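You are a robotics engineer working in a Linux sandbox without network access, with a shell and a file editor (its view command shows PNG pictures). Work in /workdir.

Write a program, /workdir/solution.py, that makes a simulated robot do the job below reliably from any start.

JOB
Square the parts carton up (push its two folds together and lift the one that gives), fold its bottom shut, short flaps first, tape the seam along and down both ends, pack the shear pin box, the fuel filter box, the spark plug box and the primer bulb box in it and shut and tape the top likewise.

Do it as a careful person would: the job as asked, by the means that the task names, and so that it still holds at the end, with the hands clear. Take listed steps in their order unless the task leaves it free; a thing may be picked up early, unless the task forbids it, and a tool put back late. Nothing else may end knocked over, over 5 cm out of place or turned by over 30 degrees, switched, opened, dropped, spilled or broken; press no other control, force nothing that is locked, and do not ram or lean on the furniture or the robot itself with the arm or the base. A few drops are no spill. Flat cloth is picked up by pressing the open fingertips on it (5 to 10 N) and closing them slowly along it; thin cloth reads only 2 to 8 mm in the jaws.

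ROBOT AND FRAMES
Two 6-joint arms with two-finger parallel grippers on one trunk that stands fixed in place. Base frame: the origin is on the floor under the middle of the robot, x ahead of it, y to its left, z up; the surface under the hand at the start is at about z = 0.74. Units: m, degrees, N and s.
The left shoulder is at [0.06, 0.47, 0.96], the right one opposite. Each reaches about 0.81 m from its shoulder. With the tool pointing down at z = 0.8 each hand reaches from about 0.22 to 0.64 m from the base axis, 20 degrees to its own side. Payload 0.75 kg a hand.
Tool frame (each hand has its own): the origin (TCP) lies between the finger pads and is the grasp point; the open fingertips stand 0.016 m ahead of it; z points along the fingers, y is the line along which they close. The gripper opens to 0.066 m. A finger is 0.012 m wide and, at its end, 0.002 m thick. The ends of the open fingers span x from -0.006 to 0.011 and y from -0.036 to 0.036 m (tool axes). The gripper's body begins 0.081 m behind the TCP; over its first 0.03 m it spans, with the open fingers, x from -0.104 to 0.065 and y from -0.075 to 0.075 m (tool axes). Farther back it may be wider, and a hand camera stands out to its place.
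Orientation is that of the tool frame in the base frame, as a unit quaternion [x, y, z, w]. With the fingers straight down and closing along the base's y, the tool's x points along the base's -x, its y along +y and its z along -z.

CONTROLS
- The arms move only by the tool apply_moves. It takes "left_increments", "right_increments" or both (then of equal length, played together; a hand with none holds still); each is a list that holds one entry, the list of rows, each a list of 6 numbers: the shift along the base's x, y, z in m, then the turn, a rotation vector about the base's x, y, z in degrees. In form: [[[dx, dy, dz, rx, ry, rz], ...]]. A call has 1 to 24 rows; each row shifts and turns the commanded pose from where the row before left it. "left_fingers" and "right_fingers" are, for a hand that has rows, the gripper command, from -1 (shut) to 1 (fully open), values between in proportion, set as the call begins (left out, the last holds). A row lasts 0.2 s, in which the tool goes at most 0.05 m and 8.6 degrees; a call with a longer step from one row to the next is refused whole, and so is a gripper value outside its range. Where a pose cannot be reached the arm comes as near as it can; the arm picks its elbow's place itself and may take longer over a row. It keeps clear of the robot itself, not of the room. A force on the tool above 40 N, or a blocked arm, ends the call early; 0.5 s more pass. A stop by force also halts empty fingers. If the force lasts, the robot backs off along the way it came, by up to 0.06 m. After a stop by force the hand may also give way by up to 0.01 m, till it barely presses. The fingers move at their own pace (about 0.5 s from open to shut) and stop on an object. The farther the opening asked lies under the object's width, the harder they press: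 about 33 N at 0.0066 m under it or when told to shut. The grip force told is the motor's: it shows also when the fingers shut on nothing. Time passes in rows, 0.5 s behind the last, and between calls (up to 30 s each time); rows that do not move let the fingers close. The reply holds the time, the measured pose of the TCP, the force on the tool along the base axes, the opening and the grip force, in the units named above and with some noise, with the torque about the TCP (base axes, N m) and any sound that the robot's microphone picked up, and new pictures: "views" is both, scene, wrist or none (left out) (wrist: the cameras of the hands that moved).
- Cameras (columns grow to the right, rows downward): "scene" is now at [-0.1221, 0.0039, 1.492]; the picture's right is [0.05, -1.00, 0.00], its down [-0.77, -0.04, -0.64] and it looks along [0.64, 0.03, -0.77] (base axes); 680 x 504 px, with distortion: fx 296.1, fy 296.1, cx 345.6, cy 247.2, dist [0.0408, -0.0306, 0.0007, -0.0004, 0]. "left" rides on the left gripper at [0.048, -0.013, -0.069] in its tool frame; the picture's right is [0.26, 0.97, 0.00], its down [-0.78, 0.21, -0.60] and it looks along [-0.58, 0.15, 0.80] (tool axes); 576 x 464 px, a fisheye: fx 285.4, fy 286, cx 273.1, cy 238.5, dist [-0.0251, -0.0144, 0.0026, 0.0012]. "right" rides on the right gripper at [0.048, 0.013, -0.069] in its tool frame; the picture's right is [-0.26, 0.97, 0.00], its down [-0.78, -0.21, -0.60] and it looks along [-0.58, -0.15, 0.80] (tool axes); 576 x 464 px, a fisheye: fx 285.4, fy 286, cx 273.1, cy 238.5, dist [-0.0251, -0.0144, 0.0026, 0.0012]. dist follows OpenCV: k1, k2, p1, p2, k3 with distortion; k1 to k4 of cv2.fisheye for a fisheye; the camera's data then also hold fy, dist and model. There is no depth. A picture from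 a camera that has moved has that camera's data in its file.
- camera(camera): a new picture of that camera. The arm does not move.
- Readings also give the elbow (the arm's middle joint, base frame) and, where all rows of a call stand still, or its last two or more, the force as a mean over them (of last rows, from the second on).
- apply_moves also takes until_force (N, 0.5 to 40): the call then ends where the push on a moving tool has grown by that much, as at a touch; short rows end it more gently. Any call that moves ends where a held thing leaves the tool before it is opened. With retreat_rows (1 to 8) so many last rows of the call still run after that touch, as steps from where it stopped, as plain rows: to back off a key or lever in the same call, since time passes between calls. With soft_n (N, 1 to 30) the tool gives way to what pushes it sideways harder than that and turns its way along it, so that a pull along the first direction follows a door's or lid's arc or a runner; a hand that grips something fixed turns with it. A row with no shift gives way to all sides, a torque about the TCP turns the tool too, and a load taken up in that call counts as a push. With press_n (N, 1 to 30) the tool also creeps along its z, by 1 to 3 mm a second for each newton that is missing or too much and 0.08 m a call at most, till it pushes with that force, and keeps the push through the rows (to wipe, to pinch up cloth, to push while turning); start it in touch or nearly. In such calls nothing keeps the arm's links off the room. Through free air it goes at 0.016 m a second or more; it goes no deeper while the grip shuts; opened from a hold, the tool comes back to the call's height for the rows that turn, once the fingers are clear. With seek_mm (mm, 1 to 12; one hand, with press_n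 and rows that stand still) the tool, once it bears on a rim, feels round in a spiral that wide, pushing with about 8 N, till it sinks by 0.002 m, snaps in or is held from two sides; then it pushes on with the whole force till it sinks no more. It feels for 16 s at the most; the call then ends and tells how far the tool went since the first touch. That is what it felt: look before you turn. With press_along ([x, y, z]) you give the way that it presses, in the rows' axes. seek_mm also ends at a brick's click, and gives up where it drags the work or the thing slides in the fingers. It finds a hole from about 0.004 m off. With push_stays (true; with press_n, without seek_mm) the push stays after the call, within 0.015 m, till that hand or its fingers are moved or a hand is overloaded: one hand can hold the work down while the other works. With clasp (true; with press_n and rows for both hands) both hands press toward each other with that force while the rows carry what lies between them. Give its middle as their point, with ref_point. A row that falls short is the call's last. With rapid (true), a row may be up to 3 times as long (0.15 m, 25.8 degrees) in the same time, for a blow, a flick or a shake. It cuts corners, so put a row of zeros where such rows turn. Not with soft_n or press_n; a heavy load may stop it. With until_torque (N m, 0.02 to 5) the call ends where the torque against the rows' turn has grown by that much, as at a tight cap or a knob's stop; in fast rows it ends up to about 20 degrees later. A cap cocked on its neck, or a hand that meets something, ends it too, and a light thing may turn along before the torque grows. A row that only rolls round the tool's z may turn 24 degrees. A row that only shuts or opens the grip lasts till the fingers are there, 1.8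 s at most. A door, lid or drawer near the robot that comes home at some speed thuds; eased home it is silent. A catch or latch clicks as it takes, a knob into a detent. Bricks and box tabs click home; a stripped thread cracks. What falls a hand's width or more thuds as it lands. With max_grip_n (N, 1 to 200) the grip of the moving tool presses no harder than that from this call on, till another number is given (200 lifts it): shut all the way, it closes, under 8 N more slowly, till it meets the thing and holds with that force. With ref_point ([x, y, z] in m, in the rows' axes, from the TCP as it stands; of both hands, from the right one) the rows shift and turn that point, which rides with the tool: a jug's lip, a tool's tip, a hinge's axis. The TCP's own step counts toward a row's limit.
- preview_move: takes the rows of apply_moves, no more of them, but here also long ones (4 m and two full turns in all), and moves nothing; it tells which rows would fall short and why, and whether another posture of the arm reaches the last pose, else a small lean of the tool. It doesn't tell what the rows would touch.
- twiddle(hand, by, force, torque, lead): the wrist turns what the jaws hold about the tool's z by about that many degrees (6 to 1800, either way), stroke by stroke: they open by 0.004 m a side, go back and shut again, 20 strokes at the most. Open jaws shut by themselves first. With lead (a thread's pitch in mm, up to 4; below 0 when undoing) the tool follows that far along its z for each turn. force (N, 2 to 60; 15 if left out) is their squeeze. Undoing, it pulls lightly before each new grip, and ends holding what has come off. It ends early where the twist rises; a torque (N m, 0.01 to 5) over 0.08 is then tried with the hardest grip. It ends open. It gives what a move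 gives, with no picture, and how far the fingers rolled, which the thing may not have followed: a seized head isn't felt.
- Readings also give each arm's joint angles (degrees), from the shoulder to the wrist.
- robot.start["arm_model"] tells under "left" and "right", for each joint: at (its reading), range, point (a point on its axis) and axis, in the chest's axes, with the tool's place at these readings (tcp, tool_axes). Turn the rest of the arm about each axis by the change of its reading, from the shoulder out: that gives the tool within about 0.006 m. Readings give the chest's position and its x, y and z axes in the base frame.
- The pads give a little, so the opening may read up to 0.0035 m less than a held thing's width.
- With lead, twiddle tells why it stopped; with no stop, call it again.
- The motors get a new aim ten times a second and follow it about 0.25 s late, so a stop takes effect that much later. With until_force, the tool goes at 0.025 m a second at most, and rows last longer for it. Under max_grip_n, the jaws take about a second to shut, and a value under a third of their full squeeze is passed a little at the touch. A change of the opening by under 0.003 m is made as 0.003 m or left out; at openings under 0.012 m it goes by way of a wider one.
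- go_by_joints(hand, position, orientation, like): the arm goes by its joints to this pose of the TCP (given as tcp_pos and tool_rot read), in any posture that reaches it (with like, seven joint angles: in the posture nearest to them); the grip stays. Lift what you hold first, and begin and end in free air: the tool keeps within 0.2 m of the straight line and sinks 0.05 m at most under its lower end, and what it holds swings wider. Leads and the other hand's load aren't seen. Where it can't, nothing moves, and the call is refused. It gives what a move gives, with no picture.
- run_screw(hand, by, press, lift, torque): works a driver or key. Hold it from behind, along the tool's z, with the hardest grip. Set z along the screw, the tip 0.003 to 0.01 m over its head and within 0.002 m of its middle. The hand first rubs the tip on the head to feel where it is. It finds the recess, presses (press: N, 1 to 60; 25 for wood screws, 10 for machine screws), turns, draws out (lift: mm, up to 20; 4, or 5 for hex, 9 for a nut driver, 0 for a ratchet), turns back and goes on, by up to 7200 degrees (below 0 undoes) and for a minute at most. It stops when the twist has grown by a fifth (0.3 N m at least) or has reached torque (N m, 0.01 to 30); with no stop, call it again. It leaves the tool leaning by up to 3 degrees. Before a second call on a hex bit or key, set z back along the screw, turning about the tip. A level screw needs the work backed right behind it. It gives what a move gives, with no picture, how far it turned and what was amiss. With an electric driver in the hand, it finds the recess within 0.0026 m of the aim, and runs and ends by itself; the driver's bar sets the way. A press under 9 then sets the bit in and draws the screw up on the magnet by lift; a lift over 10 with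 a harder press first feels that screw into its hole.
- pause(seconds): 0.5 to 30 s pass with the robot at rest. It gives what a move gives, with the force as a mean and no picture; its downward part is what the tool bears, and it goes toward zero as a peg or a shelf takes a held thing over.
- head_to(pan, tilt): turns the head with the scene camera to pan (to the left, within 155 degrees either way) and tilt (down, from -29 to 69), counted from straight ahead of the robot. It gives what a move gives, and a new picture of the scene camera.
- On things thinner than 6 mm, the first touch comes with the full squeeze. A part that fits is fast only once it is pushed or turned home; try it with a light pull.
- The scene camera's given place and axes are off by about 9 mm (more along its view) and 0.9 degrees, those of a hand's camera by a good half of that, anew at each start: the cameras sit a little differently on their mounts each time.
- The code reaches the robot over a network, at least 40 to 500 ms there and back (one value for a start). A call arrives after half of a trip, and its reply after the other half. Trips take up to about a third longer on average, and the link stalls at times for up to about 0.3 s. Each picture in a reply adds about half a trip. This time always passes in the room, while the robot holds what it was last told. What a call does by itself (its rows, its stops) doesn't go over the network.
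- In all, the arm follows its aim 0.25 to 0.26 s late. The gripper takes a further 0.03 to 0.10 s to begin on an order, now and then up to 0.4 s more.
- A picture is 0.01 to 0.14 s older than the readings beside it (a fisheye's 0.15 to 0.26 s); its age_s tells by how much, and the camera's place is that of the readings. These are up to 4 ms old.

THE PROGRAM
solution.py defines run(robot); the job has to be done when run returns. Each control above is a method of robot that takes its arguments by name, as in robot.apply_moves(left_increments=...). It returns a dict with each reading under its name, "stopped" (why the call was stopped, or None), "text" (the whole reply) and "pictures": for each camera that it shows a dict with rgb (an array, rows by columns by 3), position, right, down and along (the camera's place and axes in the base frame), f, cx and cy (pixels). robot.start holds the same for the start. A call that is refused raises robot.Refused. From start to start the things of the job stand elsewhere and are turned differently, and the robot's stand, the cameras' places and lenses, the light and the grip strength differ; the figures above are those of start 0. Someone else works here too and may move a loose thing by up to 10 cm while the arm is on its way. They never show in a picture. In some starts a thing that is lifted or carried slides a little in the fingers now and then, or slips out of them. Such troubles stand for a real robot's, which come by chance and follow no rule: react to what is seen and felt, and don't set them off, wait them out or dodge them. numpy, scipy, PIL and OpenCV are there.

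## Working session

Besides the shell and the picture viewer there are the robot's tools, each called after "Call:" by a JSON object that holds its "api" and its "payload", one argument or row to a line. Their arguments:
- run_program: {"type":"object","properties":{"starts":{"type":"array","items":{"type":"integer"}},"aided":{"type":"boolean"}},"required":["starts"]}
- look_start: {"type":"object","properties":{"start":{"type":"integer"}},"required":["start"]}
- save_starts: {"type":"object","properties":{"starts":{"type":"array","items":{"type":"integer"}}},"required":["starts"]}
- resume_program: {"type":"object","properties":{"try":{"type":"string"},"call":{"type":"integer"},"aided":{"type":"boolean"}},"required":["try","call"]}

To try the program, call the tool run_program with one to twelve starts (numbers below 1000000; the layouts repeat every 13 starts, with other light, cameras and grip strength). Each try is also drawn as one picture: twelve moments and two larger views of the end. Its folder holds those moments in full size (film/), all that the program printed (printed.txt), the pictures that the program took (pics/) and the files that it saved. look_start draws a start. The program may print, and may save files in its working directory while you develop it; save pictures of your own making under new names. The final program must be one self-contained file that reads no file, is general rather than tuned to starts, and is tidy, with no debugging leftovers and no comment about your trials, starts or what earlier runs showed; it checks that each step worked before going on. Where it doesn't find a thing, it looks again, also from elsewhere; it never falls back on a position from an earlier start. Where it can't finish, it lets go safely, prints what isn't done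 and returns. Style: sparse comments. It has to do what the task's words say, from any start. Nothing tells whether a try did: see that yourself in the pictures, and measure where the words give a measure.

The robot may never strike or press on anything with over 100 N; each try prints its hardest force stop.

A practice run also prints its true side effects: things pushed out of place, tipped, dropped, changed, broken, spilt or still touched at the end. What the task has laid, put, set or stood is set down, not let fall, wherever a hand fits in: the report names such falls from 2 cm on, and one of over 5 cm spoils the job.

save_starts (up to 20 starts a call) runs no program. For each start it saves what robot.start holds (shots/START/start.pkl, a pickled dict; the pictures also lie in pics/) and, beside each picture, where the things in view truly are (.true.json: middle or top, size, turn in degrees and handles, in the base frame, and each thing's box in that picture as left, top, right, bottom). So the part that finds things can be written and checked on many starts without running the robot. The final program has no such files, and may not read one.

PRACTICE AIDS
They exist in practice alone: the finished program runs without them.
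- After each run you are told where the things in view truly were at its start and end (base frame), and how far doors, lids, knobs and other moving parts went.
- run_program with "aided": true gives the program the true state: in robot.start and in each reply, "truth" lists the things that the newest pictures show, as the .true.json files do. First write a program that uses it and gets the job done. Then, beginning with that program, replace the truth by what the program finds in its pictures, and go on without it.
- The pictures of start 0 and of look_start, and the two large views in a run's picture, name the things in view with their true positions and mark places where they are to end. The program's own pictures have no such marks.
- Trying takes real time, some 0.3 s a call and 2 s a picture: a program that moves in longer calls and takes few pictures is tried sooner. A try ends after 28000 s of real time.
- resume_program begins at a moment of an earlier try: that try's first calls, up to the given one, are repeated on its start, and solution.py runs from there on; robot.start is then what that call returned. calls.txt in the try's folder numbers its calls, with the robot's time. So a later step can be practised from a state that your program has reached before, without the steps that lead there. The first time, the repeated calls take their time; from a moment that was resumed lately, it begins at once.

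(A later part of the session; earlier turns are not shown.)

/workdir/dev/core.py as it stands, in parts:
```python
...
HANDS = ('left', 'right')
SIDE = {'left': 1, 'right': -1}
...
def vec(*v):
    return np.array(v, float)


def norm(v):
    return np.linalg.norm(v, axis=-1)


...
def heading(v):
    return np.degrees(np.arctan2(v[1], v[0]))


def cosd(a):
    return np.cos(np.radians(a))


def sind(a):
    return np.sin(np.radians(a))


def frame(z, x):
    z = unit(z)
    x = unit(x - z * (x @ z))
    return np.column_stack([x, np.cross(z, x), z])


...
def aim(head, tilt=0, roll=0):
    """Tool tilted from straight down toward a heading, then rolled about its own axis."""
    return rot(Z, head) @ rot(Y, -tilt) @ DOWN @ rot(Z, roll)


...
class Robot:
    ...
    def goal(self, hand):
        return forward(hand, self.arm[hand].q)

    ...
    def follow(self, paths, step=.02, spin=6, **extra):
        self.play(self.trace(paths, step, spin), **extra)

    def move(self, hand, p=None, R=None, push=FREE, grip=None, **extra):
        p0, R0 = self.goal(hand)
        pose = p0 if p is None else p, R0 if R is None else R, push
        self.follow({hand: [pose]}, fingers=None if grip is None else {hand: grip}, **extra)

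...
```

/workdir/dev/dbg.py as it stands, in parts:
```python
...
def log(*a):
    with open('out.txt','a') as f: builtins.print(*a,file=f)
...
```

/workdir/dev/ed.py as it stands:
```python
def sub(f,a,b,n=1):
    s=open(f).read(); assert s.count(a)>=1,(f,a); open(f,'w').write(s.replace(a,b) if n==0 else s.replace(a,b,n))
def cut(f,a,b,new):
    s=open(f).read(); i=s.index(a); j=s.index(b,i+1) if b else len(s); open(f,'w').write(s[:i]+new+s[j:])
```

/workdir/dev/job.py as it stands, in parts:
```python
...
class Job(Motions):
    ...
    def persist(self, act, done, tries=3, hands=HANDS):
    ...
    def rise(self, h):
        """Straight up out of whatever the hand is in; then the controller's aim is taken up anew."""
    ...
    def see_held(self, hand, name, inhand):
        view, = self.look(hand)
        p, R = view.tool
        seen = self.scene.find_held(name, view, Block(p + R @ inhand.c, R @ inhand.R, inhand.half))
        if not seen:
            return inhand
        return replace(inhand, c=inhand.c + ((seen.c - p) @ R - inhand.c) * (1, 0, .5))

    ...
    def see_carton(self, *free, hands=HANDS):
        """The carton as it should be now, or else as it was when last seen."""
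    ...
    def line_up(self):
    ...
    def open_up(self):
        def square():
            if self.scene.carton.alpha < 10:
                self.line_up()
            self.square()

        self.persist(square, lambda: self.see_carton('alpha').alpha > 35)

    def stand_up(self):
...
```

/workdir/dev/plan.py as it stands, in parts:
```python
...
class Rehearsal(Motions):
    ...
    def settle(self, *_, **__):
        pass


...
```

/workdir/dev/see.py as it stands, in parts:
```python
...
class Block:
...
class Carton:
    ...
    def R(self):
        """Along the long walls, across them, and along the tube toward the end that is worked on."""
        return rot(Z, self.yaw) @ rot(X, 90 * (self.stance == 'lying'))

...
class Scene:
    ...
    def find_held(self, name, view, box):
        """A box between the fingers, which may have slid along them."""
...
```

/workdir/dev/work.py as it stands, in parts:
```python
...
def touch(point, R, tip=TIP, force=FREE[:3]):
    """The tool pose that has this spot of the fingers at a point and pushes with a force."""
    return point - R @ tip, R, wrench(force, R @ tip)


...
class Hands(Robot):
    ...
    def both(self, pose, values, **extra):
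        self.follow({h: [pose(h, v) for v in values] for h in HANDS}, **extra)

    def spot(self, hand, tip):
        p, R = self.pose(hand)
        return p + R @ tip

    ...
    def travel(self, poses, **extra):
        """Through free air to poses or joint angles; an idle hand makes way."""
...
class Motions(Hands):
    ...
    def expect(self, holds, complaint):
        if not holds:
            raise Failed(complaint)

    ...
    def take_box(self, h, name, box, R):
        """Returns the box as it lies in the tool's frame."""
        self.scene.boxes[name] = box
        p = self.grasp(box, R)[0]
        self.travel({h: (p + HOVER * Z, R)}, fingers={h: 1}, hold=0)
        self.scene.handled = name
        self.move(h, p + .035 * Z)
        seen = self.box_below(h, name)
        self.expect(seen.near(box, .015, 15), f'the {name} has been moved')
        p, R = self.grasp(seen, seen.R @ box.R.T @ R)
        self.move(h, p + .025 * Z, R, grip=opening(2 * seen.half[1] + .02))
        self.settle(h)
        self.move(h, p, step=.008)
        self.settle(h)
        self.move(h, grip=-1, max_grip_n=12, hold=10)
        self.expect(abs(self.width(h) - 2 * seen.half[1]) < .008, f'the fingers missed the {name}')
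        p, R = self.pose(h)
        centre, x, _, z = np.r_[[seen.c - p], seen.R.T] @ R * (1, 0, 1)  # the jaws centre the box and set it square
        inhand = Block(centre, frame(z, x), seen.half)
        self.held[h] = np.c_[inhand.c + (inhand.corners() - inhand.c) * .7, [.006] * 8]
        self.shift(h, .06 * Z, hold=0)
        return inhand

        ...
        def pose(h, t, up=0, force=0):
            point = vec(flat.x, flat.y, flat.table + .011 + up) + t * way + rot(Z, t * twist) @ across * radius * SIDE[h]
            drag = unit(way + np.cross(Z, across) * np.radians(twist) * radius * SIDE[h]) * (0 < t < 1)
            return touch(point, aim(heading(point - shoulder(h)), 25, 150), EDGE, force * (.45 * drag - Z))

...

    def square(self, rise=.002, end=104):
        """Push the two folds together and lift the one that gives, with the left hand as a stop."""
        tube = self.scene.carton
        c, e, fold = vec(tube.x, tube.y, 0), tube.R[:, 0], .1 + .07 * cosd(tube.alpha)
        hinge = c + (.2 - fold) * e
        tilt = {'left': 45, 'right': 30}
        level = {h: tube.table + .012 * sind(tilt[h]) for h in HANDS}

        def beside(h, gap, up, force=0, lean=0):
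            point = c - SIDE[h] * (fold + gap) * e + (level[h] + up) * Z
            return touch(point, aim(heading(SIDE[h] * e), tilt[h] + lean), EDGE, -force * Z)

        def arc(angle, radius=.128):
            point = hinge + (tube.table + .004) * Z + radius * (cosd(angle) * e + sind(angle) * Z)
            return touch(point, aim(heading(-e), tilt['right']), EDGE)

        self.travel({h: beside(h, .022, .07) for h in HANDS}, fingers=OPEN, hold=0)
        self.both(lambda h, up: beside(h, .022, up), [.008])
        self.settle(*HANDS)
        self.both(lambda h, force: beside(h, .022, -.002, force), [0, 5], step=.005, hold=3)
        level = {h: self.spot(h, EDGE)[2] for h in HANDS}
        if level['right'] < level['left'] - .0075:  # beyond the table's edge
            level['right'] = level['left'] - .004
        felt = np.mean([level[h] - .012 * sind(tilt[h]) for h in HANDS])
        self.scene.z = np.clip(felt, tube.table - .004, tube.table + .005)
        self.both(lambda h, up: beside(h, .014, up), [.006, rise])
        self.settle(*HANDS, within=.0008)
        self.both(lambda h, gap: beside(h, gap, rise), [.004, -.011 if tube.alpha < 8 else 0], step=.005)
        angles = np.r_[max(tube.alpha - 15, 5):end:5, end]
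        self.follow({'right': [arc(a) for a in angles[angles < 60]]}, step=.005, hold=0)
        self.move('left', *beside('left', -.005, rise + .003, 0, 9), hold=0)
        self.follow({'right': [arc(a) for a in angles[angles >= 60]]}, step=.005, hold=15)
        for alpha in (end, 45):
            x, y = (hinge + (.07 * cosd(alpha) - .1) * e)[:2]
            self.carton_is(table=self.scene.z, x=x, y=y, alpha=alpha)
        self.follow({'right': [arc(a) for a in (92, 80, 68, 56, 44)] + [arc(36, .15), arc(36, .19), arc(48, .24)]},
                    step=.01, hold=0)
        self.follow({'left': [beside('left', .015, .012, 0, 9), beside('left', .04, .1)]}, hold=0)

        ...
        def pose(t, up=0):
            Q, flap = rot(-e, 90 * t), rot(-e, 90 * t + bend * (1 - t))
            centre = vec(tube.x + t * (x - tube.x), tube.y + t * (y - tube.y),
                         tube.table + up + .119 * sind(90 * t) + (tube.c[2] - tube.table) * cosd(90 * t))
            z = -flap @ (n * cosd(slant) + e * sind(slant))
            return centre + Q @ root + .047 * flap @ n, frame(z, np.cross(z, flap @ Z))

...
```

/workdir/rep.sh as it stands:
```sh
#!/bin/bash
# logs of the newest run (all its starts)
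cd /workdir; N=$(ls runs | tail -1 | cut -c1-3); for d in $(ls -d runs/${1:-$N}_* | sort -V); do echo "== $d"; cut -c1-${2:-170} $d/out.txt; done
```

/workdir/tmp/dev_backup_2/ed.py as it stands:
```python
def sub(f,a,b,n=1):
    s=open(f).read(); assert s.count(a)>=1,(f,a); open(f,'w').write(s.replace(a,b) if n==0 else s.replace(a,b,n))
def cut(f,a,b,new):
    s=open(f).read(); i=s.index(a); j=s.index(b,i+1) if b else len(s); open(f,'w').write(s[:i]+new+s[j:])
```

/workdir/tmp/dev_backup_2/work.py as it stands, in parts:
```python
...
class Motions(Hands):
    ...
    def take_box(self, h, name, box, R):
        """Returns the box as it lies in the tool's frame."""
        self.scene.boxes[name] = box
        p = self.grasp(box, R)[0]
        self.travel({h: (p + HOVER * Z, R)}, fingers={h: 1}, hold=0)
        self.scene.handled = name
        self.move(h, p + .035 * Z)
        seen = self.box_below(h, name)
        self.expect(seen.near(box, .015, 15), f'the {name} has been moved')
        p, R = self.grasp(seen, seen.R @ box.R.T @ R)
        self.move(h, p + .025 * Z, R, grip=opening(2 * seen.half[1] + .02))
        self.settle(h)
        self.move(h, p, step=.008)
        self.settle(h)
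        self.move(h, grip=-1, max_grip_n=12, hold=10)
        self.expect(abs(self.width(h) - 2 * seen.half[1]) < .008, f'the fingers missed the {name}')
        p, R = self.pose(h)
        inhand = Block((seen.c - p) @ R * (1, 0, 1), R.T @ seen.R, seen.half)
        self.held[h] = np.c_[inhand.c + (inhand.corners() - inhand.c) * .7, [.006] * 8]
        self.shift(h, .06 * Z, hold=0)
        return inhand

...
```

```bash
cd /workdir && cat > r.sh <<'EOF'
#!/bin/bash
./rep.sh $1 ${2:-160} | grep -v "held thing left the tool; the commanded pose is now the measured one$\|let_go:19.<fold_short\|^ck\|heard: snap\|it does not come out right"
EOF
chmod +x r.sh; ./r.sh 092
```

```text
== runs/092_start3
   flat (0.480,0.030,-82) fold (0.390,0.020,-90) seal (0.410,-0.010,-22) pack (0.385,0.020,0) llll rest [ -8 -10] -14 {'table': 2.0}
   [159] held prime (array([-5.,  0., -2.]), 0)
   [228] fit lyi (488,30,-30.7) a0 s0 l0 r0 d(8,-0,11.6) q0.98 | a2 s0/? l0/0
   [317] fit sta (390,20,-89.0) a90 s79 l1 r0 d(-2,1,0.8) q0.97 | a88 s96/96 l0/-3
   [349] fit sta (413,3,-22.7) a90 s79 l90 r90 d(0,13,0.9) q0.96 | a92 s96/95 l91/91
   [426] taped True ###############... #################. 1.00 rrrrrrrrrrrrrrs
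   [474] held shear (array([-5.,  0.,  3.]), 0)
   [488] fit sit (366,27,0.4) a90 s0 l-49 r-49 d(-10,6,2.5) q0.97 | a91 s24/-6 l-50/-50
   [488] in shear True [16. -0.] 4 4 0
   [510] held fuel  (array([-4.,  0.,  3.]), 0)
   [522] in fuel  True [12.  1.] 10 7 91
   [561] in spark True [-25.  -3.] 28 3 90
   [584] held prime (array([-3.,  0.,  2.]), 0)
   [596] fit sit (333,24,2.0) a90 s0 l-50 r-48 d(-33,-2,1.3) q0.93 | a91 s32/-7 l-50/-50
   [596] fit sit (333,24,2.0) a90 s0 l-50 r-48 d(-33,-2,1.3) q0.93 | a91 s32/-7 l-50/-50
   [596] fit sit (334,26,2.1) a90 s0 l-4 r44 d(1,2,0.0) q0.90 | a91 s32/-7 l-50/-50
   [596] in prime True [ 2. 13.] 14 2 90
   [634] fit sit (421,-29,-31.4) a90 s99 l-48 r-48 d(12,-18,-9.7) q0.97 | a91 s100/79 l-50/-50
  !! call 642 stopped in row 19 (right hand): the force on the tool passed its limit at 40 N 
      [642] fold_long:420<shut_and_tape:254 |l q28,55,52,55,81,-105 e13,16,-2 F-1,2,0 w66.0 |r q47,22,109,73,9,-81 e2,-1,26 F-2,0,2 w66.0 
   [655] fit sit (432,-11,-30.1) a90 s99 l90 r90 d(10,18,1.3) q0.87 | a93 s100/79 l-13/6
   [655] fit sit (431,-11,-29.6) a90 s99 l90 r90 d(-0,0,0.5) q0.87 | a93 s100/79 l-13/6
   [655] fit sit (431,-15,-28.2) a90 s99 l-48 r-48 d(10,14,3.1) q0.83 | a93 s100/79 l-13/6
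   [662] taped False ..........######## ..........######## 0.02 
   > [662] not yet: stopped in row 19 (right hand): the force on the tool passed its limit at 40 N (the readings are from after the stop); the commanded pose is
  !! call 670 stopped in row 18 (right hand): the force on the tool passed its limit at 40 N 
      [670] fold_long:420<shut_and_tape:254 |l q26,55,53,55,82,-106 e12,16,-3 F0,3,1 w66.0 |r q47,24,105,61,10,-68 e0,-1,32 F1,0,1 w66.0 
   [683] fit sit (443,5,-29.3) a90 s99 l90 r90 d(12,17,1.6) q0.87 | a93 s100/79 l-13/6
   [683] fit sit (443,5,-29.3) a90 s99 l90 r90 d(-0,-0,-0.0) q0.87 | a93 s100/79 l-13/6
   [683] fit sit (442,5,-30.3) a90 s99 l-9 r10 d(11,16,0.7) q0.96 | a93 s100/79 l-13/6
   [689] taped False ..........######## .........######### 0.00 
   > [689] not yet: stopped in row 18 (right hand): the force on the tool passed its limit at 40 N (the readings are from after the stop); the commanded pose is
   > [703] not yet: the left hand does not reach [0.501 0.105 0.807]
   > [716] not yet: the left hand does not reach [0.501 0.106 0.807]
   > [729] not yet: the left hand does not reach [0.501 0.105 0.807]
   [741] fit sit (442,5,-29.5) a90 s99 l90 r90 d(1,-0,0.3) q0.87 | a93 s100/79 l-13/6
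   [741] fit sit (442,5,-29.7) a90 s99 l90 r90 d(0,0,-0.2) q0.87 | a93 s100/79 l-13/6
   [747] taped False ...........####### .........######### 0.21 
   > [747] not yet: the left hand does not reach [0.501 0.105 0.807]
   > [761] not yet: the left hand does not reach [0.5   0.106 0.807]
   > [774] not yet: the left hand does not reach [0.501 0.106 0.807]
   > [787] not yet: the left hand does not reach [0.501 0.105 0.807]
   [799] fit sit (443,5,-29.9) a90 s99 l90 r90 d(0,-0,0.7) q0.87 | a93 s100/79 l-13/6
   [799] fit sit (442,6,-30.0) a90 s99 l90 r90 d(-0,0,-0.1) q0.87 | a93 s100/79 l-13/6
   [805] taped False ...........####### .........######### 0.19 
   > [805] not yet: the left hand does not reach [0.501 0.105 0.807]
FAILED shutting and taping the top | the left hand does not reach [0.501 0.105 0.807] | persist:41 < seal:263 < go:97 < run:74
[806] at l [301 102 887] e[-1  2  0] F[ 0  0 -1] w66 | r [ 313 -329 1060] e[1 1 0] F[3 3 2] w66
== runs/092_start6
   flat (0.450,-0.010,-90) fold (0.405,0.020,-90) seal (0.410,0.010,-22) pack (0.400,0.060,0) llll rest [-12  -4] -8 {'leaflet': 0.5, 'edge': 1.1, 'overhang': 1
   [241] fit lyi (456,4,-87.2) a0 s0 l0 r0 d(6,14,2.8) q0.98 | a2 s0/0 l0/0
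  !! call 272 stopped in row 11 (right hand): the force on the tool passed its limit at 40 N 
      [272] square:287<square:223 |r q29,32,85,30,51,-77 e35,-126,-4 F5,3,2 w65.6 
   [285] fit lyi (482,17,-85.1) a0 s0 l0 r0 d(30,26,4.4) q0.97 | a2 s0/-0 l-0/0
   > [285] not yet: stopped in row 11 (right hand): the force on the tool passed its limit at 40 N (the readings are from after the stop); the commanded pose is
  !! call 312 stopped in row 11 (right hand): the force on the tool passed its limit at 40 N 
      [312] square:287<square:223 |r q29,32,84,30,52,-76 e36,-125,-3 F6,2,1 w65.8 
   [325] fit lyi (480,16,-86.1) a3 s0 l0 r0 d(29,25,3.3) q0.97 | a2 s0/0 l0/0
   > [325] not yet: stopped in row 11 (right hand): the force on the tool passed its limit at 40 N (the readings are from after the stop); the commanded pose is
  !! call 352 stopped in row 12 (right hand): the force on the tool passed its limit at 40 N 
      [352] square:287<square:223 |r q29,32,84,30,51,-75 e37,-124,-3 F4,4,1 w65.6 
   [365] fit lyi (481,15,-86.5) a3 s0 l0 r0 d(28,23,3.4) q0.97 | a2 s0/-0 l0/0
   > [365] not yet: stopped in row 12 (right hand): the force on the tool passed its limit at 40 N (the readings are from after the stop); the commanded pose is
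FAILED squaring the carton | stopped in row 12 (right hand): the force on the tool passed its limit at 40 N (the readings are from after the stop); the commande
[366] at l [376 141 967] e[ 0  1 -2] F[ 0  0 -1] w66 | r [ 373 -155  968] e[-1  0  0] F[3 4 2] w66
== runs/092_start7
   flat (0.450,-0.030,-90) fold (0.390,0.000,-90) seal (0.380,-0.050,-22) pack (0.385,0.000,0) rrll rest [0 0] -35 {'table': 2.1}
   [229] fit sta (398,3,-92.3) a49 s0 l0 r0 d(8,3,-1.8) q0.96 | a48 s0/-0 l1/-4
   [260] fit sta (390,-3,-89.8) a90 s88 l1 r3 d(-0,0,-0.0) q0.97 | a89 s96/96 l0/-4
   [290] fit sta (382,-50,-18.8) a90 s88 l90 r90 d(-3,4,3.7) q0.97 | a90 s98/97 l91/91
   [345] fit sta (339,-28,-20.1) a90 s88 l90 r90 d(-43,22,-1.4) q0.97 | a90 s96/96 l91/91
   [352] taped False ###############... .................. 0.11 rrrrs
   > [352] not yet: the roller is caught
   > [365] not yet: the right hand does not reach [ 0.304 -0.125  0.871]
   [460] taped True ###############... #################. 1.00 rrrrrrrrrrrrrrrs
   [524] fit sit (367,-0,-0.6) a90 s0 l-49 r-49 d(-12,3,-0.4) q0.97 | a90 s24/-7 l-50/-49
   [524] in shear True [8. 4.] 8 -3 11
   [555] in fuel  True [8. 1.] 18 1 31
   [574] held spark (array([-3.,  0.,  2.]), 0)
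   [588] in spark True [-9.  3.] 28 2 82
   [625] fit sit (332,-6,-1.3) a90 s0 l-51 r-3 d(-33,-5,-0.9) q0.90 | a90 s33/-7 l-50/-50
   [625] fit sit (332,-6,-1.4) a90 s0 l-51 r-3 d(-0,-0,-0.0) q0.91 | a90 s33/-7 l-50/-50
   [625] fit sit (332,-6,-1.3) a90 s0 l-51 r-3 d(-33,-5,-0.9) q0.90 | a90 s33/-7 l-50/-50
   [625] fit sit (332,-2,-2.3) a90 s0 l-3 r-6 d(-0,4,-1.0) q0.89 | a90 s33/-7 l-50/-50
   [625] in prime True [-16.  -5.] 4 1 0
   [664] fit sit (392,-64,-28.2) a90 s94 l-51 r-16 d(14,-13,-6.2) q0.95 | a90 s96/82 l-50/-50
  !! call 702 heard: rip, snap, rip
   [754] taped True ################## ################## 1.00 rsrrrrrrrrrrrrrrrrsrs
== runs/092_start10
   flat (0.435,-0.030,-90) fold (0.390,0.000,-90) seal (0.380,-0.050,-22) pack (0.385,0.000,0) rrll rest [2 0] -40 {'table': 1.6}
   [240] fit sta (391,3,-89.3) a90 s83 l3 r0 d(1,4,0.9) q0.97 | a88 s97/95 l0/-0
   [272] fit sta (379,-43,-18.8) a90 s83 l90 r90 d(-2,4,3.4) q0.97 | a87 s97/95 l91/91
   [348] taped True ###############... #################. 1.00 rrrrrrrrrrrrrrrrrs
   [397] held shear (array([-3.,  0.,  3.]), 0)
   [410] fit sit (371,5,-0.5) a90 s0 l-53 r-50 d(-10,1,-0.7) q0.97 | a91 s23/-6 l-51/-50
   [410] in shear True [9. 5.] 7 -4 9
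   [444] in fuel  True [4. 3.] 13 -3 65
   [477] in spark True [-1. -0.] 46 1 16
   [499] held prime (array([-3.,  0.,  3.]), 0)
   [512] fit sit (339,2,-1.0) a90 s0 l-52 r-31 d(-34,-3,-0.4) q0.90 | a91 s32/-6 l-51/-50
   [512] in prime True [-20.  -1.] 4 -1 0
   [551] fit sit (390,-60,-29.2) a90 s99 l-51 r-50 d(10,-12,-6.6) q0.97 | a91 s99/80 l-51/-50
  !! call 590 heard: rip, snap, rip
  !! call 618 heard: rip, snap, rip
   [642] taped True ################## ################## 1.00 rsrsrrrrrrrrrrrrrrrrrsrs
```

```bash
cd /workdir/dev && export PYTHONPATH=.:$PYTHONPATH; cat > e.py <<'EOF'
from ed import *
sub('work.py',"""        centre, x, _, z = np.r_[[seen.c - p], seen.R.T] @ R * (1, 0, 1)  # the jaws centre the box and set it square
        inhand = Block(centre, frame(z, x), seen.half)
""","""        inhand = Block((seen.c - p) @ R * (1, 0, 1), R.T @ seen.R, seen.half)
""")
sub('job.py',"""        seen = self.scene.find_held(name, view, Block(p + R @ inhand.c, R @ inhand.R, inhand.half))
""","""        x, _, z = inhand.R.T * (1, 0, 1)  # the jaws set the box square
        seen = self.scene.find_held(name, view, Block(p + R @ inhand.c, R @ frame(z, x), inhand.half))
""")
EOF
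python3 e.py; cd ..; grep "square:28" runs/092_start6/trace.txt | grep -v settle | head -6; for s in 092_start3 092_start7 092_start10 091_start9 088_start1 088_start2; do echo $s; grep "square:28[0-9]" runs/$s/trace.txt | grep -v settle | grep -A3 -B1 -m1 "^[^|]*|r" | head -4| cut -d' ' -f3-; done; cat runs/092_start6/ck.txt; ls runs/092_start6/*.png
```

```text
[264] square:281<square:223 |l q20,41,105,73,44,-130 e0,0,1 F0,1,0 w65.8 |r q23,38,101,48,39,-105 e0,1,-1 F1,1,-1 w65.6 
[268] square:283<square:223 |l q22,42,102,73,42,-127 e2,6,0 F-2,6,2 w65.8 |r q25,39,99,46,38,-102 e2,-7,-3 F0,-7,-2 w65.6 
[269] square:285<square:223 |r q27,31,94,35,46,-88 e13,-46,-22 F-2,-22,-1 w65.8 
[270] square:285<square:223 |r q28,30,90,33,49,-83 e21,-36,-1 F-2,-29,4 w66.0 
[271] square:286<square:223 |l q17,44,104,83,49,-140 e10,16,-1 F1,18,8 w65.8 
[272] square:287<square:223 |r q29,32,85,30,51,-77 e35,-126,-4 F5,3,2 w65.6  || [0.426, 0.112, 0.844] -86.0 
092_start3
|l q19,38,111,83,38,-134 e1,4,-1 F-4,5,1 w66.0 |r q26,52,72,36,53,-95 e2,-5,0 F4,-3,-2 w66.0 
|r q28,45,67,31,61,-86 e20,-45,-15 F2,-14,0 w66.0 
|r q32,45,63,31,63,-81 e6,-6,9 F-9,-11,2 w66.0 
|l q16,41,112,95,46,-147 e3,-1,1 F2,0,4 w66.0 
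092_start7
|l q24,43,100,74,42,-125 e2,5,0 F3,4,0 w65.9 |r q23,38,102,48,38,-105 e2,-5,-1 F-4,-7,0 w65.8 
|r q26,29,98,37,45,-90 e9,-40,-21 F-1,-12,-3 w65.8 
|r q29,29,94,36,48,-83 e7,-7,6 F-1,-8,-1 w65.8 
|l q21,45,102,85,49,-138 e3,3,1 F3,2,4 w65.4 
092_start10
|l q26,41,103,76,41,-128 e4,6,0 F-2,8,3 w66.0 |r q23,35,107,51,36,-109 e2,-8,-2 F2,-6,0 w66.0 
|r q27,26,102,39,43,-91 e6,-33,-20 F0,-9,-1 w66.0 
|r q30,25,98,37,46,-84 e7,-6,8 F-2,-9,2 w66.0 
|l q23,44,105,87,48,-141 e6,3,1 F4,2,3 w65.8 
091_start9
|l q23,46,91,64,49,-121 e2,6,0 F-2,7,2 w65.9 |r q26,33,113,57,29,-106 e3,-6,0 F-1,-7,3 w65.9 
|r q29,24,107,40,37,-83 e4,-31,-18 F-3,-9,-1 w65.9 
|r q32,23,103,36,39,-76 e7,-7,6 F-4,-10,3 w65.9 
|l q20,49,92,73,55,-132 e3,2,1 F3,1,4 w65.9 
088_start1
|l q25,42,102,75,41,-127 e3,5,-1 F-1,7,4 w66.1 |r q23,36,107,51,35,-108 e1,-8,-1 F-6,-9,0 w65.5 
|r q27,26,102,39,43,-90 e3,-31,-20 F-1,-8,-3 w65.5 
|r q30,26,98,36,45,-83 e6,-6,5 F-2,-7,0 w65.5 
|l q22,45,104,86,48,-140 e4,3,-1 F3,2,4 w65.8 
088_start2
|l q25,42,102,75,41,-127 e4,8,0 F2,10,4 w66.1 |r q23,36,106,50,36,-108 e4,-9,-1 F2,-9,4 w66.1 
|r q26,27,101,38,43,-90 e9,-34,-16 F-1,-14,2 w65.7 
|r q29,25,98,36,45,-83 e8,-8,10 F-1,-11,4 w65.7 
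|l q22,44,104,86,48,-140 e4,4,0 F2,3,4 w66.1 
1:46 2:104 3:108 4:133 5:191 6:225 7:253 runs/092_start6/film.png
runs/092_start6/s0273_square_scene.png
runs/092_start6/s0313_square_scene.png
runs/092_start6/s0353_square_scene.png
runs/092_start6/s0366_fail_scene.png
```

```bash
cd /workdir/dev && cat > x4.py <<'EOF'
from dbg import *
from job import *
def attempt(b,tl=45,tr=30,rl=.002,rr=.002,path=None):
    self=b; tube=self.scene.carton
    c,e,fold=vec(tube.x,tube.y,0),tube.R[:,0],.17; tilt={'left':tl,'right':tr}; rise={'left':rl,'right':rr}
    level={h:tube.table+.017*sind(tilt[h])-.002 for h in HANDS}
    def beside(h,gap,up,force=0,lean=0):
        return touch(c-SIDE[h]*(fold+gap)*e+(level[h]+up)*Z,aim(heading(SIDE[h]*e),tilt[h]+lean),EDGE,-force*Z)
    self.travel({h:beside(h,.022,.07) for h in HANDS},fingers=OPEN,hold=0)
    self.both(lambda h,up:beside(h,.022,up),[.008]); self.settle(*HANDS)
    self.both(lambda h,f:beside(h,.022,-.002,f),[0,5],step=.005,hold=3)
    level={h:self.spot(h,EDGE)[2] for h in HANDS}; f0=[round((level[h]-tube.table)*1e3,1) for h in HANDS]
    want=level['left']-.019*(sind(tl)-sind(tr))
    if level['right']<want-.0035: level['right']=want
    self.both(lambda h,k:beside(h,.014,rise[h]+k),[.004,0]); self.settle(*HANDS,within=.0008)
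    self.both(lambda h,gap:beside(h,gap,rise[h]),[.004,-.011],step=.005)
    def state():
        l,r=[self.spot(h,EDGE) for h in HANDS]; d=r-l
        return norm(d),f"L{norm(d)*1e3:.0f} z{(l[2]-tube.table)*1e3:.0f}/{(r[2]-tube.table)*1e3:.0f} x{((l-c)@tube.R[:,2])*1e3:.0f}/{((r-c)@tube.R[:,2])*1e3:.0f} F{norm(self.reply['right_force']):.0f}"
    L0,s=state(); o=[s]; p0=c-fold*e+level['right']*Z+rr*Z; R=aim(heading(-e),tr); done=[]; ok=False
    try:
        for th,L,*dt in path or [(2,.32),(5,.31),(9,.305),(13,.30),(17,.295),(21,.29),(25,.285)]:
            done.append(touch(p0+L*(cosd(th)*e+sind(th)*Z),aim(heading(-e),tr+sum(dt)),EDGE)); self.follow({'right':done[-1:]},step=.006)
            Lm,s=state(); o.append(s)
            if Lm<L0-.012: ok=True; break
            if norm(self.reply['right_force'])>33: break
    except Failed as f: o.append(str(f)[:30])
    log((tl,tr,rl,rr),f0,'POP' if ok else 'no',' | '.join(o))
    self.follow({'right':done[-2::-1]+[beside('right',.02,.012),beside('right',.03,.08)]},step=.012,hold=0)
    self.follow({'left':[beside('left',.015,.012),beside('left',.04,.1)]},hold=0)
    return ok
def trial(b,variants):
    for v in variants:
        attempt(b,*v); c=b.see_carton('alpha'); a=b.api.truth.get('left wall',{}).get('now')
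        if a and a>2.6: log('alpha',a); break
        b.line_up()
EOF
cat > cfg.json <<'EOF'
{"run":"092","step":7,"stop":7,"snap":0,"replan":"import x4; x4.trial(b,[(45,30,.002,.002),(45,30,.002,.004),(30,30,.001,.002),(20,30,.001,.002),(60,30,.001,.002),(45,45,.002,.0),(45,20,.002,.004)])"}
EOF
```

```text
(no output)
```

Call:
{"api": "resume_program", "payload": {
  "try": "092_start6",
  "call": 253,
  "aided": true
}}

```text
start 6: the program ran to its end; ended at 505 s after 44 calls; force stops 0; side effects: none; picture: runs/093_start6/film.png
truly, at the start (base frame, m): parts carton middle [0.427, 0.18, 0.742], turned -54.0 degrees; shear pin box middle [0.59, -0.153, 0.752], turned 38.0 degrees; parts carton inside top [0.393, 0.155, 0.813], turned -54.0 degrees; fuel filter box middle [0.319, 0.352, 0.758], turned 62.0 degrees; spark plug box middle [0.252, 0.276, 0.753], turned -26.0 degrees; primer bulb box middle [0.637, -0.066, 0.756], turned 137.0 degrees; leaflet middle [0.611, 0.35, 0.873], turned -58.0 degrees; parts carton left top flap middle [0.474, 0.251, 0.748], turned to 0.0 degrees (shut 90.0, open 0.0); parts carton left wall middle [0.409, 0.204, 0.748], turned to 2.0 degrees (shut 90.0, open 0.0); parts carton front top flap middle [0.495, 0.229, 0.742], turned to 0.0 degrees (shut 90.0, open 0.0); parts carton left bottom flap middle [0.344, 0.158, 0.748], turned to 0.0 degrees (shut 90.0, open 0.0); parts carton front bottom flap middle [0.359, 0.131, 0.742], turned to 0.0 degrees (shut 90.0, open 0.0); parts carton back top flap middle [0.577, 0.115, 0.751], turned to 0.0 degrees (shut 90.0, open 0.0); parts carton back wall middle [0.508, 0.066, 0.751], turned to 178.0 degrees (shut 90.0, open 0.0)
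truly, at the end (base frame, m): parts carton middle [0.455, 0.053, 0.742], turned -88.0 degrees; shear pin box middle [0.302, 0.535, 0.752], turned 14.0 degrees; parts carton inside top [0.413, 0.052, 0.813], turned -88.0 degrees; fuel filter box middle [0.319, 0.352, 0.758], turned 62.0 degrees; spark plug box middle [0.287, 0.647, 0.753], turned 38.0 degrees; primer bulb box middle [0.223, 0.711, 0.756], turned -126.0 degrees; parts carton back bottom flap middle [0.377, -0.089, 0.761], turned to 0.5 degrees (shut 90.0, open 0.0); parts carton left bottom flap middle [0.375, 0.081, 0.753], turned to 0.0 degrees (shut 90.0, open 0.0); parts carton right bottom flap middle [0.382, -0.119, 0.749], turned to -0.0 degrees (shut 90.0, open 0.0); parts carton left wall middle [0.454, 0.084, 0.753], turned to 6.4 degrees (shut 90.0, open 0.0); parts carton back wall middle [0.461, -0.086, 0.761], turned to 173.6 degrees (shut 90.0, open 0.0); parts carton right wall middle [0.462, -0.117, 0.75], turned to 6.4 degrees (shut 90.0, open 0.0); parts carton front bottom flap middle [0.372, 0.05, 0.742], turned to 0.0 degrees (shut 90.0, open 0.0); parts carton left top flap middle [0.534, 0.087, 0.753], turned to 0.0 degrees (shut 90.0, open 0.0); parts carton back top flap middle [0.544, -0.083, 0.761], turned to 0.1 degrees (shut 90.0, open 0.0); parts carton front top flap middle [0.539, 0.056, 0.742], turned to 0.0 degrees (shut 90.0, open 0.0)
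truly, parts that move: parts carton left top flap turns from 90 (shut) to 0 (open) degrees: 0 at the start, 0 to 0 on the way, 0 at the end; parts carton left wall turns from 90 (shut) to 0 (open) degrees: 2 at the start, 2 to 32.8 on the way, 6.4 at the end; parts carton front top flap turns from 90 (shut) to 0 (open) degrees: 0 at the start, 0 to 0 on the way, 0 at the end; parts carton left bottom flap turns from 90 (shut) to 0 (open) degrees: 0 at the start, 0 to 0 on the way, 0 at the end; parts carton front bottom flap turns from 90 (shut) to 0 (open) degrees: 0 at the start, 0 to 0 on the way, 0 at the end; parts carton back top flap turns from 90 (shut) to 0 (open) degrees: 0 at the start, 0 to 0.1 on the way, 0.1 at the end; parts carton back wall turns from 90 (shut) to 0 (open) degrees: 178 at the start, 147.2 to 178 on the way, 173.6 at the end; parts carton back bottom flap turns from 90 (shut) to 0 (open) degrees: 0 at the start, 0 to 0.5 on the way, 0.5 at the end
```

```bash
cd /workdir && ./r.sh 093 330
```

```text
== runs/093_start6
(45, 30, 0.002, 0.002) [np.float64(10.9), np.float64(-1.8)] no L332 z12/5 x-2/-2 F5 | L331 z12/13 x-3/-5 F12 | L331 z12/27 x-5/-9 F18 | L331 z12/49 x-6/-12 F20 | L331 z12/70 x-7/-15 F23 | L331 z12/92 x-9/-18 F26 | L331 z12/114 x-11/-23 F31 | L331 z12/135 x-13/-27 F32
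   [276] fit lyi (458,-16,-88.4) a2 s0 l0 r0 d(7,-7,1.1) q0.96 | a2 s0/-0 l0/0
(45, 30, 0.002, 0.004) [np.float64(10.7), np.float64(-2.1)] POP L333 z12/10 x-2/-4 F10 | L332 z12/16 x-3/-7 F12 | L332 z12/30 x-5/-10 F16 | L327 z12/53 x-6/-10 F15 | L319 z12/81 x-6/-11 F17
alpha 6.4
```

```bash
cd /workdir/dev && cat > cfg.json <<'EOF'
{"run":"092","step":7,"stop":7,"snap":0,"replan":"import x4; x4.trial(b,[(45,30,.002,.009),(45,30,.002,.0075),(45,30,.002,.006),(45,30,.002,.005)])"}
EOF
```

```text
(no output)
```

Call:
{"api": "resume_program", "payload": {
  "try": "092_start6",
  "call": 253,
  "aided": true
}}

```text
start 6: the program ran to its end; ended at 580 s after 92 calls; force stops 0; side effects: none; picture: runs/094_start6/film.png
truly, at the start (base frame, m): parts carton middle [0.427, 0.18, 0.742], turned -54.0 degrees; shear pin box middle [0.59, -0.153, 0.752], turned 38.0 degrees; parts carton inside top [0.393, 0.155, 0.813], turned -54.0 degrees; fuel filter box middle [0.319, 0.352, 0.758], turned 62.0 degrees; spark plug box middle [0.252, 0.276, 0.753], turned -26.0 degrees; primer bulb box middle [0.637, -0.066, 0.756], turned 137.0 degrees; leaflet middle [0.611, 0.35, 0.873], turned -58.0 degrees; parts carton left top flap middle [0.474, 0.251, 0.748], turned to 0.0 degrees (shut 90.0, open 0.0); parts carton left wall middle [0.409, 0.204, 0.748], turned to 2.0 degrees (shut 90.0, open 0.0); parts carton front top flap middle [0.495, 0.229, 0.742], turned to 0.0 degrees (shut 90.0, open 0.0); parts carton left bottom flap middle [0.344, 0.158, 0.748], turned to 0.0 degrees (shut 90.0, open 0.0); parts carton front bottom flap middle [0.359, 0.131, 0.742], turned to 0.0 degrees (shut 90.0, open 0.0); parts carton back top flap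 middle [0.577, 0.115, 0.751], turned to 0.0 degrees (shut 90.0, open 0.0); parts carton back wall middle [0.508, 0.066, 0.751], turned to 178.0 degrees (shut 90.0, open 0.0)
truly, at the end (base frame, m): parts carton middle [0.45, 0.056, 0.742], turned -89.0 degrees; shear pin box middle [0.302, 0.535, 0.752], turned 14.0 degrees; parts carton inside top [0.408, 0.056, 0.813], turned -89.0 degrees; fuel filter box middle [0.319, 0.352, 0.758], turned 62.0 degrees; spark plug box middle [0.287, 0.647, 0.753], turned 38.0 degrees; primer bulb box middle [0.223, 0.711, 0.756], turned -126.0 degrees; parts carton back bottom flap middle [0.367, -0.084, 0.761], turned to 0.4 degrees (shut 90.0, open 0.0); parts carton left bottom flap middle [0.369, 0.086, 0.753], turned to 0.0 degrees (shut 90.0, open 0.0); parts carton right bottom flap middle [0.372, -0.114, 0.749], turned to -0.0 degrees (shut 90.0, open 0.0); parts carton left wall middle [0.449, 0.087, 0.753], turned to 6.2 degrees (shut 90.0, open 0.0); parts carton back wall middle [0.451, -0.083, 0.761], turned to 173.8 degrees (shut 90.0, open 0.0); parts carton right wall middle [0.452, -0.114, 0.749], turned to 6.2 degrees (shut 90.0, open 0.0); parts carton front bottom flap middle [0.366, 0.056, 0.742], turned to 0.0 degrees (shut 90.0, open 0.0); parts carton left top flap middle [0.529, 0.088, 0.753], turned to 0.0 degrees (shut 90.0, open 0.0); parts carton back top flap middle [0.535, -0.082, 0.761], turned to -0.0 degrees (shut 90.0, open 0.0); parts carton front top flap middle [0.534, 0.057, 0.742], turned to 0.0 degrees (shut 90.0, open 0.0)
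truly, parts that move: parts carton left top flap turns from 90 (shut) to 0 (open) degrees: 0 at the start, 0 to 0 on the way, 0 at the end; parts carton left wall turns from 90 (shut) to 0 (open) degrees: 2 at the start, 2 to 33.2 on the way, 6.2 at the end; parts carton front top flap turns from 90 (shut) to 0 (open) degrees: 0 at the start, 0 to 0 on the way, 0 at the end; parts carton left bottom flap turns from 90 (shut) to 0 (open) degrees: 0 at the start, 0 to 0 on the way, 0 at the end; parts carton front bottom flap turns from 90 (shut) to 0 (open) degrees: 0 at the start, 0 to 0 on the way, 0 at the end; parts carton back top flap turns from 90 (shut) to 0 (open) degrees: 0 at the start, 0 to 0 on the way, -0 at the end; parts carton back wall turns from 90 (shut) to 0 (open) degrees: 178 at the start, 146.9 to 178 on the way, 173.8 at the end; parts carton right bottom flap turns from 90 (shut) to 0 (open) degrees: 0 at the start, 0 to 0 on the way, -0 at the end
```

```bash
cd /workdir && ./r.sh 094 330; cat tp.sh; ./tp.sh 092_start7 | head -40
```

```text
== runs/094_start6
(45, 30, 0.002, 0.009) [np.float64(10.5), np.float64(-2.6)] POP L329 z12/16 x-2/-4 F7 | L311 z13/27 x-0/0 F3
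   [270] fit lyi (456,-16,-88.4) a1 s0 l0 r0 d(5,-7,1.1) q0.96 | a2 s0/0 l0/0
(45, 30, 0.002, 0.0075) [np.float64(10.7), np.float64(-1.8)] POP L331 z12/15 x-3/-4 F7 | L312 z12/24 x-0/1 F5
   [291] fit lyi (460,-24,-87.2) a0 s0 l0 r0 d(5,-7,1.8) q0.96 | a2 s0/0 l0/0
(45, 30, 0.002, 0.006) [np.float64(11.0), np.float64(-1.6)] POP L332 z13/11 x-3/-3 F9 | L311 z13/23 x-2/0 F7
   [310] fit lyi (465,-29,-86.7) a3 s0 l0 r0 d(7,-8,0.9) q0.97 | a2 s0/0 l0/0
(45, 30, 0.002, 0.005) [np.float64(10.8), np.float64(-0.2)] POP L333 z12/10 x-3/-3 F9 | L332 z12/16 x-3/-4 F11 | L331 z13/29 x-5/-8 F17 | L326 z13/55 x-6/-10 F20 | L319 z12/82 x-6/-10 F18
alpha 6.2
#!/bin/bash
# tape calls of a run, tersely
grep "meet_wall\|tape:\|along_lid" /workdir/runs/$1/trace.txt | grep "|r" | awk '{split($2,f,/[:<]/); printf "%s %s %s %s %s%s%s; ", $1,substr(f[1],1,1),$5,$7,$8,$9,$10}'; echo
[276] f e0,0,-6 w65.7 |rq28,-22,133,45,40,-68e1,0,0; [277] f e0,0,-3 w65.7 |rq32,-10,138,64,27,-88e0,-1,0; [281] f e-1,1,-3 w65.7 |rq39,-2,128,57,24,-77e0,-1,-4; [282] f e2,2,-3 w65.7 |rq44,11,115,56,20,-71e0,-1,-1; [287] f e2,2,-1 w66.0 ; [307] t e-2,1,3 w21.7 ; [308] t e0,3,0 w21.7 ; [309] s e-1,0,-1 w21.7 ; [310] s e-1,-1,-1 w21.7 ; [311] s e-1,0,0 w21.7 ; [312] m e-1,0,0 w21.7 ; [313] m e1,-1,0 w21.8 ; [314] m e1,-1,-1 w21.9 ; [315] m e3,-1,0 w21.9 rip; [316] m e3,-1,0 w22.2 ; [317] m e4,-3,0 w22.4 ; [318] m e4,-4,0 w22.6 ; [319] m e5,-3,-1 w22.8 ; [320] m e5,-2,-1 w22.8 ; [321] m e6,-4,0 w22.8 ; [322] t e1,-2,1 w22.9 rip; [323] t e-3,1,7 w22.6 rip; [324] t e0,0,1 w21.7 ; [325] a e-3,0,-5 w21.7 ; [326] a e-2,-1,-3 w21.7 rip; [327] a e4,-6,4 w25.3 ; [379] f e-1,0,0 w65.7 |rq28,-22,133,45,40,-68e1,1,3; [380] f e0,-1,1 w65.7 |rq32,-10,137,63,28,-87e3,1,5; [384] f e-1,0,-2 w65.7 |rq39,-2,127,57,24,-77e-1,-1,-2; [385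] f e-1,-1,-1 w65.7 |rq45,11,115,55,20,-71e-3,-2,-1; [389] f e0,2,0 w65.6 ; [408] t e0,-1,4 w21.7 ; [409] t e2,1,2 w21.7 ; [410] s e0,1,0 w21.7 ; [411] m e0,0,-2 w21.7 rip; [412] m e2,0,-2 w21.7 ; [413] m e4,0,-2 w21.8 ; [414] t e1,-1,-2 w21.8 ; [415] t e-3,3,4 w21.8 ; [416] t e1,1,-1 w21.7 ; [417] a e-2,1,-4 w21.7 rip; [418] a e-2,1,0 w21.7 ; [419] a e-4,2,0 w21.7 rip; [420] a e-4,1,-1 w21.7 ; [422] a e-3,0,-1 w21.7 rip,rip; [423] a e-4,1,0 w21.7 rip,rip; [424] t e58,-21,46 w21.9 rip,rip; [425] t e0,-2,-4 w22.3 rip; [426] t e-2,0,4 w21.7 rip; [427] m e2,0,1 w21.7 rip; [428] m e0,1,0 w21.8 ; [429] m e-2,1,0 w21.9 ; [430] m e-3,0,-1 w22.3 ; [431] m e-1,0,-2 w23.0 ; [432] m e-2,0,-2 w23.4 rip; [433] m e-4,0,-2 w23.6 ; [434] m e-5,1,-1 w24.0 ; [435] t e-5,0,2 w24.2 rip; [436] t e-5,1,3 w24.6 rip; [437] t e-3,0,-3 w24.7 ; [438] t e-4,2,-1 w24.7 snap; [439] t e0,1,-3 w22.7 ; [440] t e0,2,-2 w22.7 ; [441] l e-39,81,74 w22.0 ; [442] l e1,0,3 w22.0 ; [443] l e3,-2,4 w22.0 ; [444] l e1,0,75 w21.8 ; [445] l e0,-3,1 w21.8 ; [446] l e0,-3,1 w21.7 ; [666] f e-2,1,-6 w65.9 |rq31,-15,146,59,23,-82e0,-8,-21; [667] f e-2,2,-5 w65.9 |rq35,3,146,109,19,-132e-7,-12,-23; [671] f e3,4,-1 w65.9 |rq40,6,135,103,15,-119e0,-4,-1; [672] f e3,1,-2 w65.9 |rq45,19,120,103,12,-116e-1,-3,0; [677] f e1,-2,0 w66.0 ; [695] t e2,-2,0 w21.7 ; [696] t e0,-1,4 w21.7 ; [697] s e0,1,-1 w21.7 ; [698] m e2,1,-5 w21.8 ; [699] m e3,0,-6 w21.7 ; [700] m e3,-2,-6 w21.8 ; [701] m e5,-3,-7 w21.9 ; [702] m e4,-3,-7 w22.2 rip,snap,rip; [703] m e4,-2,-6 w22.4 ; [704] m e6,-2,-5 w22.6 ; [705] m e6,-4,-5 w22.8 ; [706] t e4,-1,-2 w23.1 rip; [707] t e3,0,-2 w23.1 rip; [708] t e3,2,-4 w21.7 ; [709] a e-1,2,-2 w21.7 rip; [710] a e-1,2,0 w21.7 ; [711] a e-2,2,-1 w21.7 rip; [712] a e-1,2,-1 w21.7 ; [714] a e-1,2,0 w21.7 rip; [715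] a e-2,1,-1 w21.7 rip,rip; [716] t e56,-28,42 w22.5 rip,rip; [717] t e0,-1,-9 w22.8 rip; [718] t e-1,1,-2 w21.8 rip; [719] m e4,0,-5 w21.8 ; [720] m e1,0,-5 w21.9 ; [721] m e-1,0,-5 w21.9 ; [722] m e-2,0,-4 w22.2 ; [723] m e-2,0,-5 w22.7 ; [724] m e-3,1,-5 w23.2 rip; [725] m e-4,2,-4 w23.3 rip; [726] m e-6,3,-4 w23.6 ; [727] m e-6,3,-3 w24.2 ; [728] m e-7,3,-3 w24.7 rip; [729] t e-7,3,-1 w25.0 rip; [730] t e-6,2,-2 w25.6 snap,rip; [731] t e-4,1,-6 w25.8 ; [732] t e-5,3,-5 w25.8 snap; [733] t e0,2,-7 w22.7 ; [734] t e0,2,-7 w22.7 ; [735] l e-33,73,56 w22.0 ; [736] l e2,0,-1 w22.0 ; [737] l e2,-1,0 w22.0 ; [738] l e0,-1,72 w21.8 ; [739] l e-2,-2,-2 w21.8 ; [740] l e-1,-1,-2 w21.8 ; 
```

```bash
cd /workdir/dev && export PYTHONPATH=.:$PYTHONPATH; cat > e.py <<'EOF'
from ed import *
sub('work.py',"def square(self, rise=.002, end=104):","def square(self, above=.003, end=104):")
sub('work.py',"""        tilt = {'left': 45, 'right': 30}
""","""        tilt, rise = {'left': 45, 'right': 30}, {'left': .002, 'right': above}
""")
sub('work.py',"level['left'] - .004","level['left'] - .003")
sub('work.py',"self.both(lambda h, up: beside(h, .014, up), [.006, rise])","self.both(lambda h, up: beside(h, .014, rise[h] + up), [.004, 0])")
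sub('work.py',"beside(h, gap, rise), [","beside(h, gap, rise[h]), [")
sub('work.py',"""        self.move('left', *beside('left', -.005, rise + .003, 0, 9), hold=0)
""","""        self.expect(norm(self.pose('right')[0] - self.goal('right')[0]) < .032, 'the fold does not give')
        self.move('left', *beside('left', -.005, .005, 0, 9), hold=0)
""")
sub('job.py',"""            self.square()

        self.persist(square, lambda: self.see_carton('alpha').alpha > 35)
""","""            self.square(next(heights))

        heights = iter((.003, .0045, .0015, .0035, .002))  # the fold gives only if it is pushed at its crease
        self.persist(square, lambda: self.see_carton('alpha').alpha > 35, 5)
""")
EOF
python3 e.py; cd ..; sed -n '/^\[30[0-9]\]\|^\[32[2-9]\]\|^\[33[0-5]\]/p' runs/092_start7/trace.txt | cut -c1-140; ls runs/092_start7/*.png runs/092_start7/film;  sed -n '/^\[28[0-9]\]/p' runs/092_start7/trace.txt | cut -c1-140
```

```text
[300] settle:352<grip_gun:453 |r q26,19,135,-83,35,-44 e0,0,0 F-1,-1,-2 w66.0 
[301] grip_gun:454<take_gun:476 |r q26,26,134,-93,34,-32 e0,0,1 F-2,0,0 w66.0 
[302] grip_gun:455<take_gun:476 |r q26,26,134,-93,34,-32 e1,1,1 F-1,-1,-1 w21.7 
[303] take_gun:478<take_gun:248 |r q-6,-6,129,45,41,-123 e2,1,-11 F9,2,-6 w21.7 
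[304] take_gun:478<take_gun:248 |r q-14,-5,134,70,48,-130 e1,-1,0 F2,1,0 w21.7 
[305] take_gun:480<take_gun:248 |r q-14,-15,122,55,58,-106 e0,-1,0 F1,0,-5 w21.7 
[306] tape:540<shut_and_tape:258 |l q55,22,105,88,15,-99 e-2,5,0 F0,2,17 w65.7 
[307] tape:541<shut_and_tape:258 |r q32,17,67,31,53,-53 e-2,1,3 F-9,-7,-10 w21.7 
[308] tape:542<shut_and_tape:258 |r q33,18,80,37,42,-62 e0,3,0 F3,3,-4 w21.7 
[309] settle:352<tape:543 |r q33,17,80,36,42,-61 e-1,0,-1 F8,5,-2 w21.7 
[322] tape:546<shut_and_tape:258 |r q38,11,86,30,39,-55 e1,-2,1 F2,-2,-7 w22.9 rip
[323] tape:548<shut_and_tape:258 |r q39,10,81,28,44,-50 e-3,1,7 F-2,-4,-7 w22.6 rip
[324] tape:550<shut_and_tape:258 |r q37,12,74,27,49,-49 e0,0,1 F1,1,-5 w21.7 
[325] along_lid:517<tape:552 |r q37,12,77,28,48,-50 e-3,0,-5 F3,2,0 w21.7 
[326] along_lid:517<tape:552 |r q37,12,77,28,47,-51 e-2,-1,-3 F5,4,3 w21.7 rip
[327] along_lid:517<tape:555 |r q37,11,79,33,50,-50 e4,-6,4 F7,-1,2 w25.3 
[329] withdraw:66<persist:37 |l q55,22,105,89,15,-99 e-1,1,1 F0,-1,0 w65.7 |r q36,11,79,32,50,-51 e1,-2,3 F0,-1,-6 w21.7 
[330] rise:55<lay_down:242 |r q36,11,74,30,54,-47 e-1,-3,2 F-5,-4,-10 w21.7 
[331] anchor:268<rise:58 |r q37,11,74,30,54,-47 e-1,-3,3 F-3,-3,-7 w21.7 
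[332] lay_gun:485<lay_down:243 |r q-13,-15,122,55,56,-105 e0,0,1 F0,0,0 w21.7 snap
[333] lay_gun:486<lay_down:243 |r q-13,-7,133,68,47,-125 e-1,0,2 F-1,0,-4 w21.7 
[334] lay_gun:488<lay_down:243 |r q18,8,133,-46,23,-69 e0,0,72 F2,0,1 w21.8 
[335] lay_gun:488<lay_down:243 |r q27,26,134,-91,35,-33 e-3,-2,0 F-6,-4,3 w21.8 
runs/092_start7/film.png
runs/092_start7/in524.png
runs/092_start7/in555.png
runs/092_start7/in588.png
runs/092_start7/in625.png
runs/092_start7/walls352.png
runs/092_start7/walls460.png
runs/092_start7/walls754.png

runs/092_start7/film:
00_0s.png
01_36s.png
02_111s.png
03_161s.png
04_233s.png
05_366s.png
06_504s.png
07_778s.png
08_919s.png
09_1077s.png
10_1330s.png
11_1516s.png
[280] settle:352<fold_long:418 |l q26,36,77,58,75,-107 e0,0,-1 F2,-1,0 w65.7 
[281] fold_long:419<shut_and_tape:254 |l q32,36,75,59,70,-102 e-1,1,-3 F-8,6,0 w65.7 |r q39,-2,128,57,24,-77 e0,-1,-4 F-5,-5,0 w66.0 
[282] fold_long:420<shut_and_tape:254 |l q34,38,72,59,69,-100 e2,2,-3 F2,-1,-1 w65.7 |r q44,11,115,56,20,-71 e0,-1,-1 F0,0,8 w66.0 
[283] fold_long:422<shut_and_tape:254 |l q40,42,70,60,64,-98 e-1,1,-1 F-3,2,10 w65.7 
[284] fold_long:425<shut_and_tape:254 |l q53,22,102,80,20,-95 e2,2,1 F1,-2,3 w65.8 
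[285] settle:352<fold_long:426 |l q53,22,102,79,20,-93 e1,1,1 F2,-1,1 w65.9 
[286] fold_long:427<shut_and_tape:254 |l q54,23,103,85,19,-99 e-2,2,0 F0,-1,12 w65.7 
[287] fold_long:428<shut_and_tape:254 |r q30,-20,131,43,40,-64 e2,2,-1 F6,4,-1 w66.0 
[288] watch:145<look_at:99 |r q44,-8,97,5,78,-21 e0,-2,-1 F-3,-4,-5 w66.0 
```

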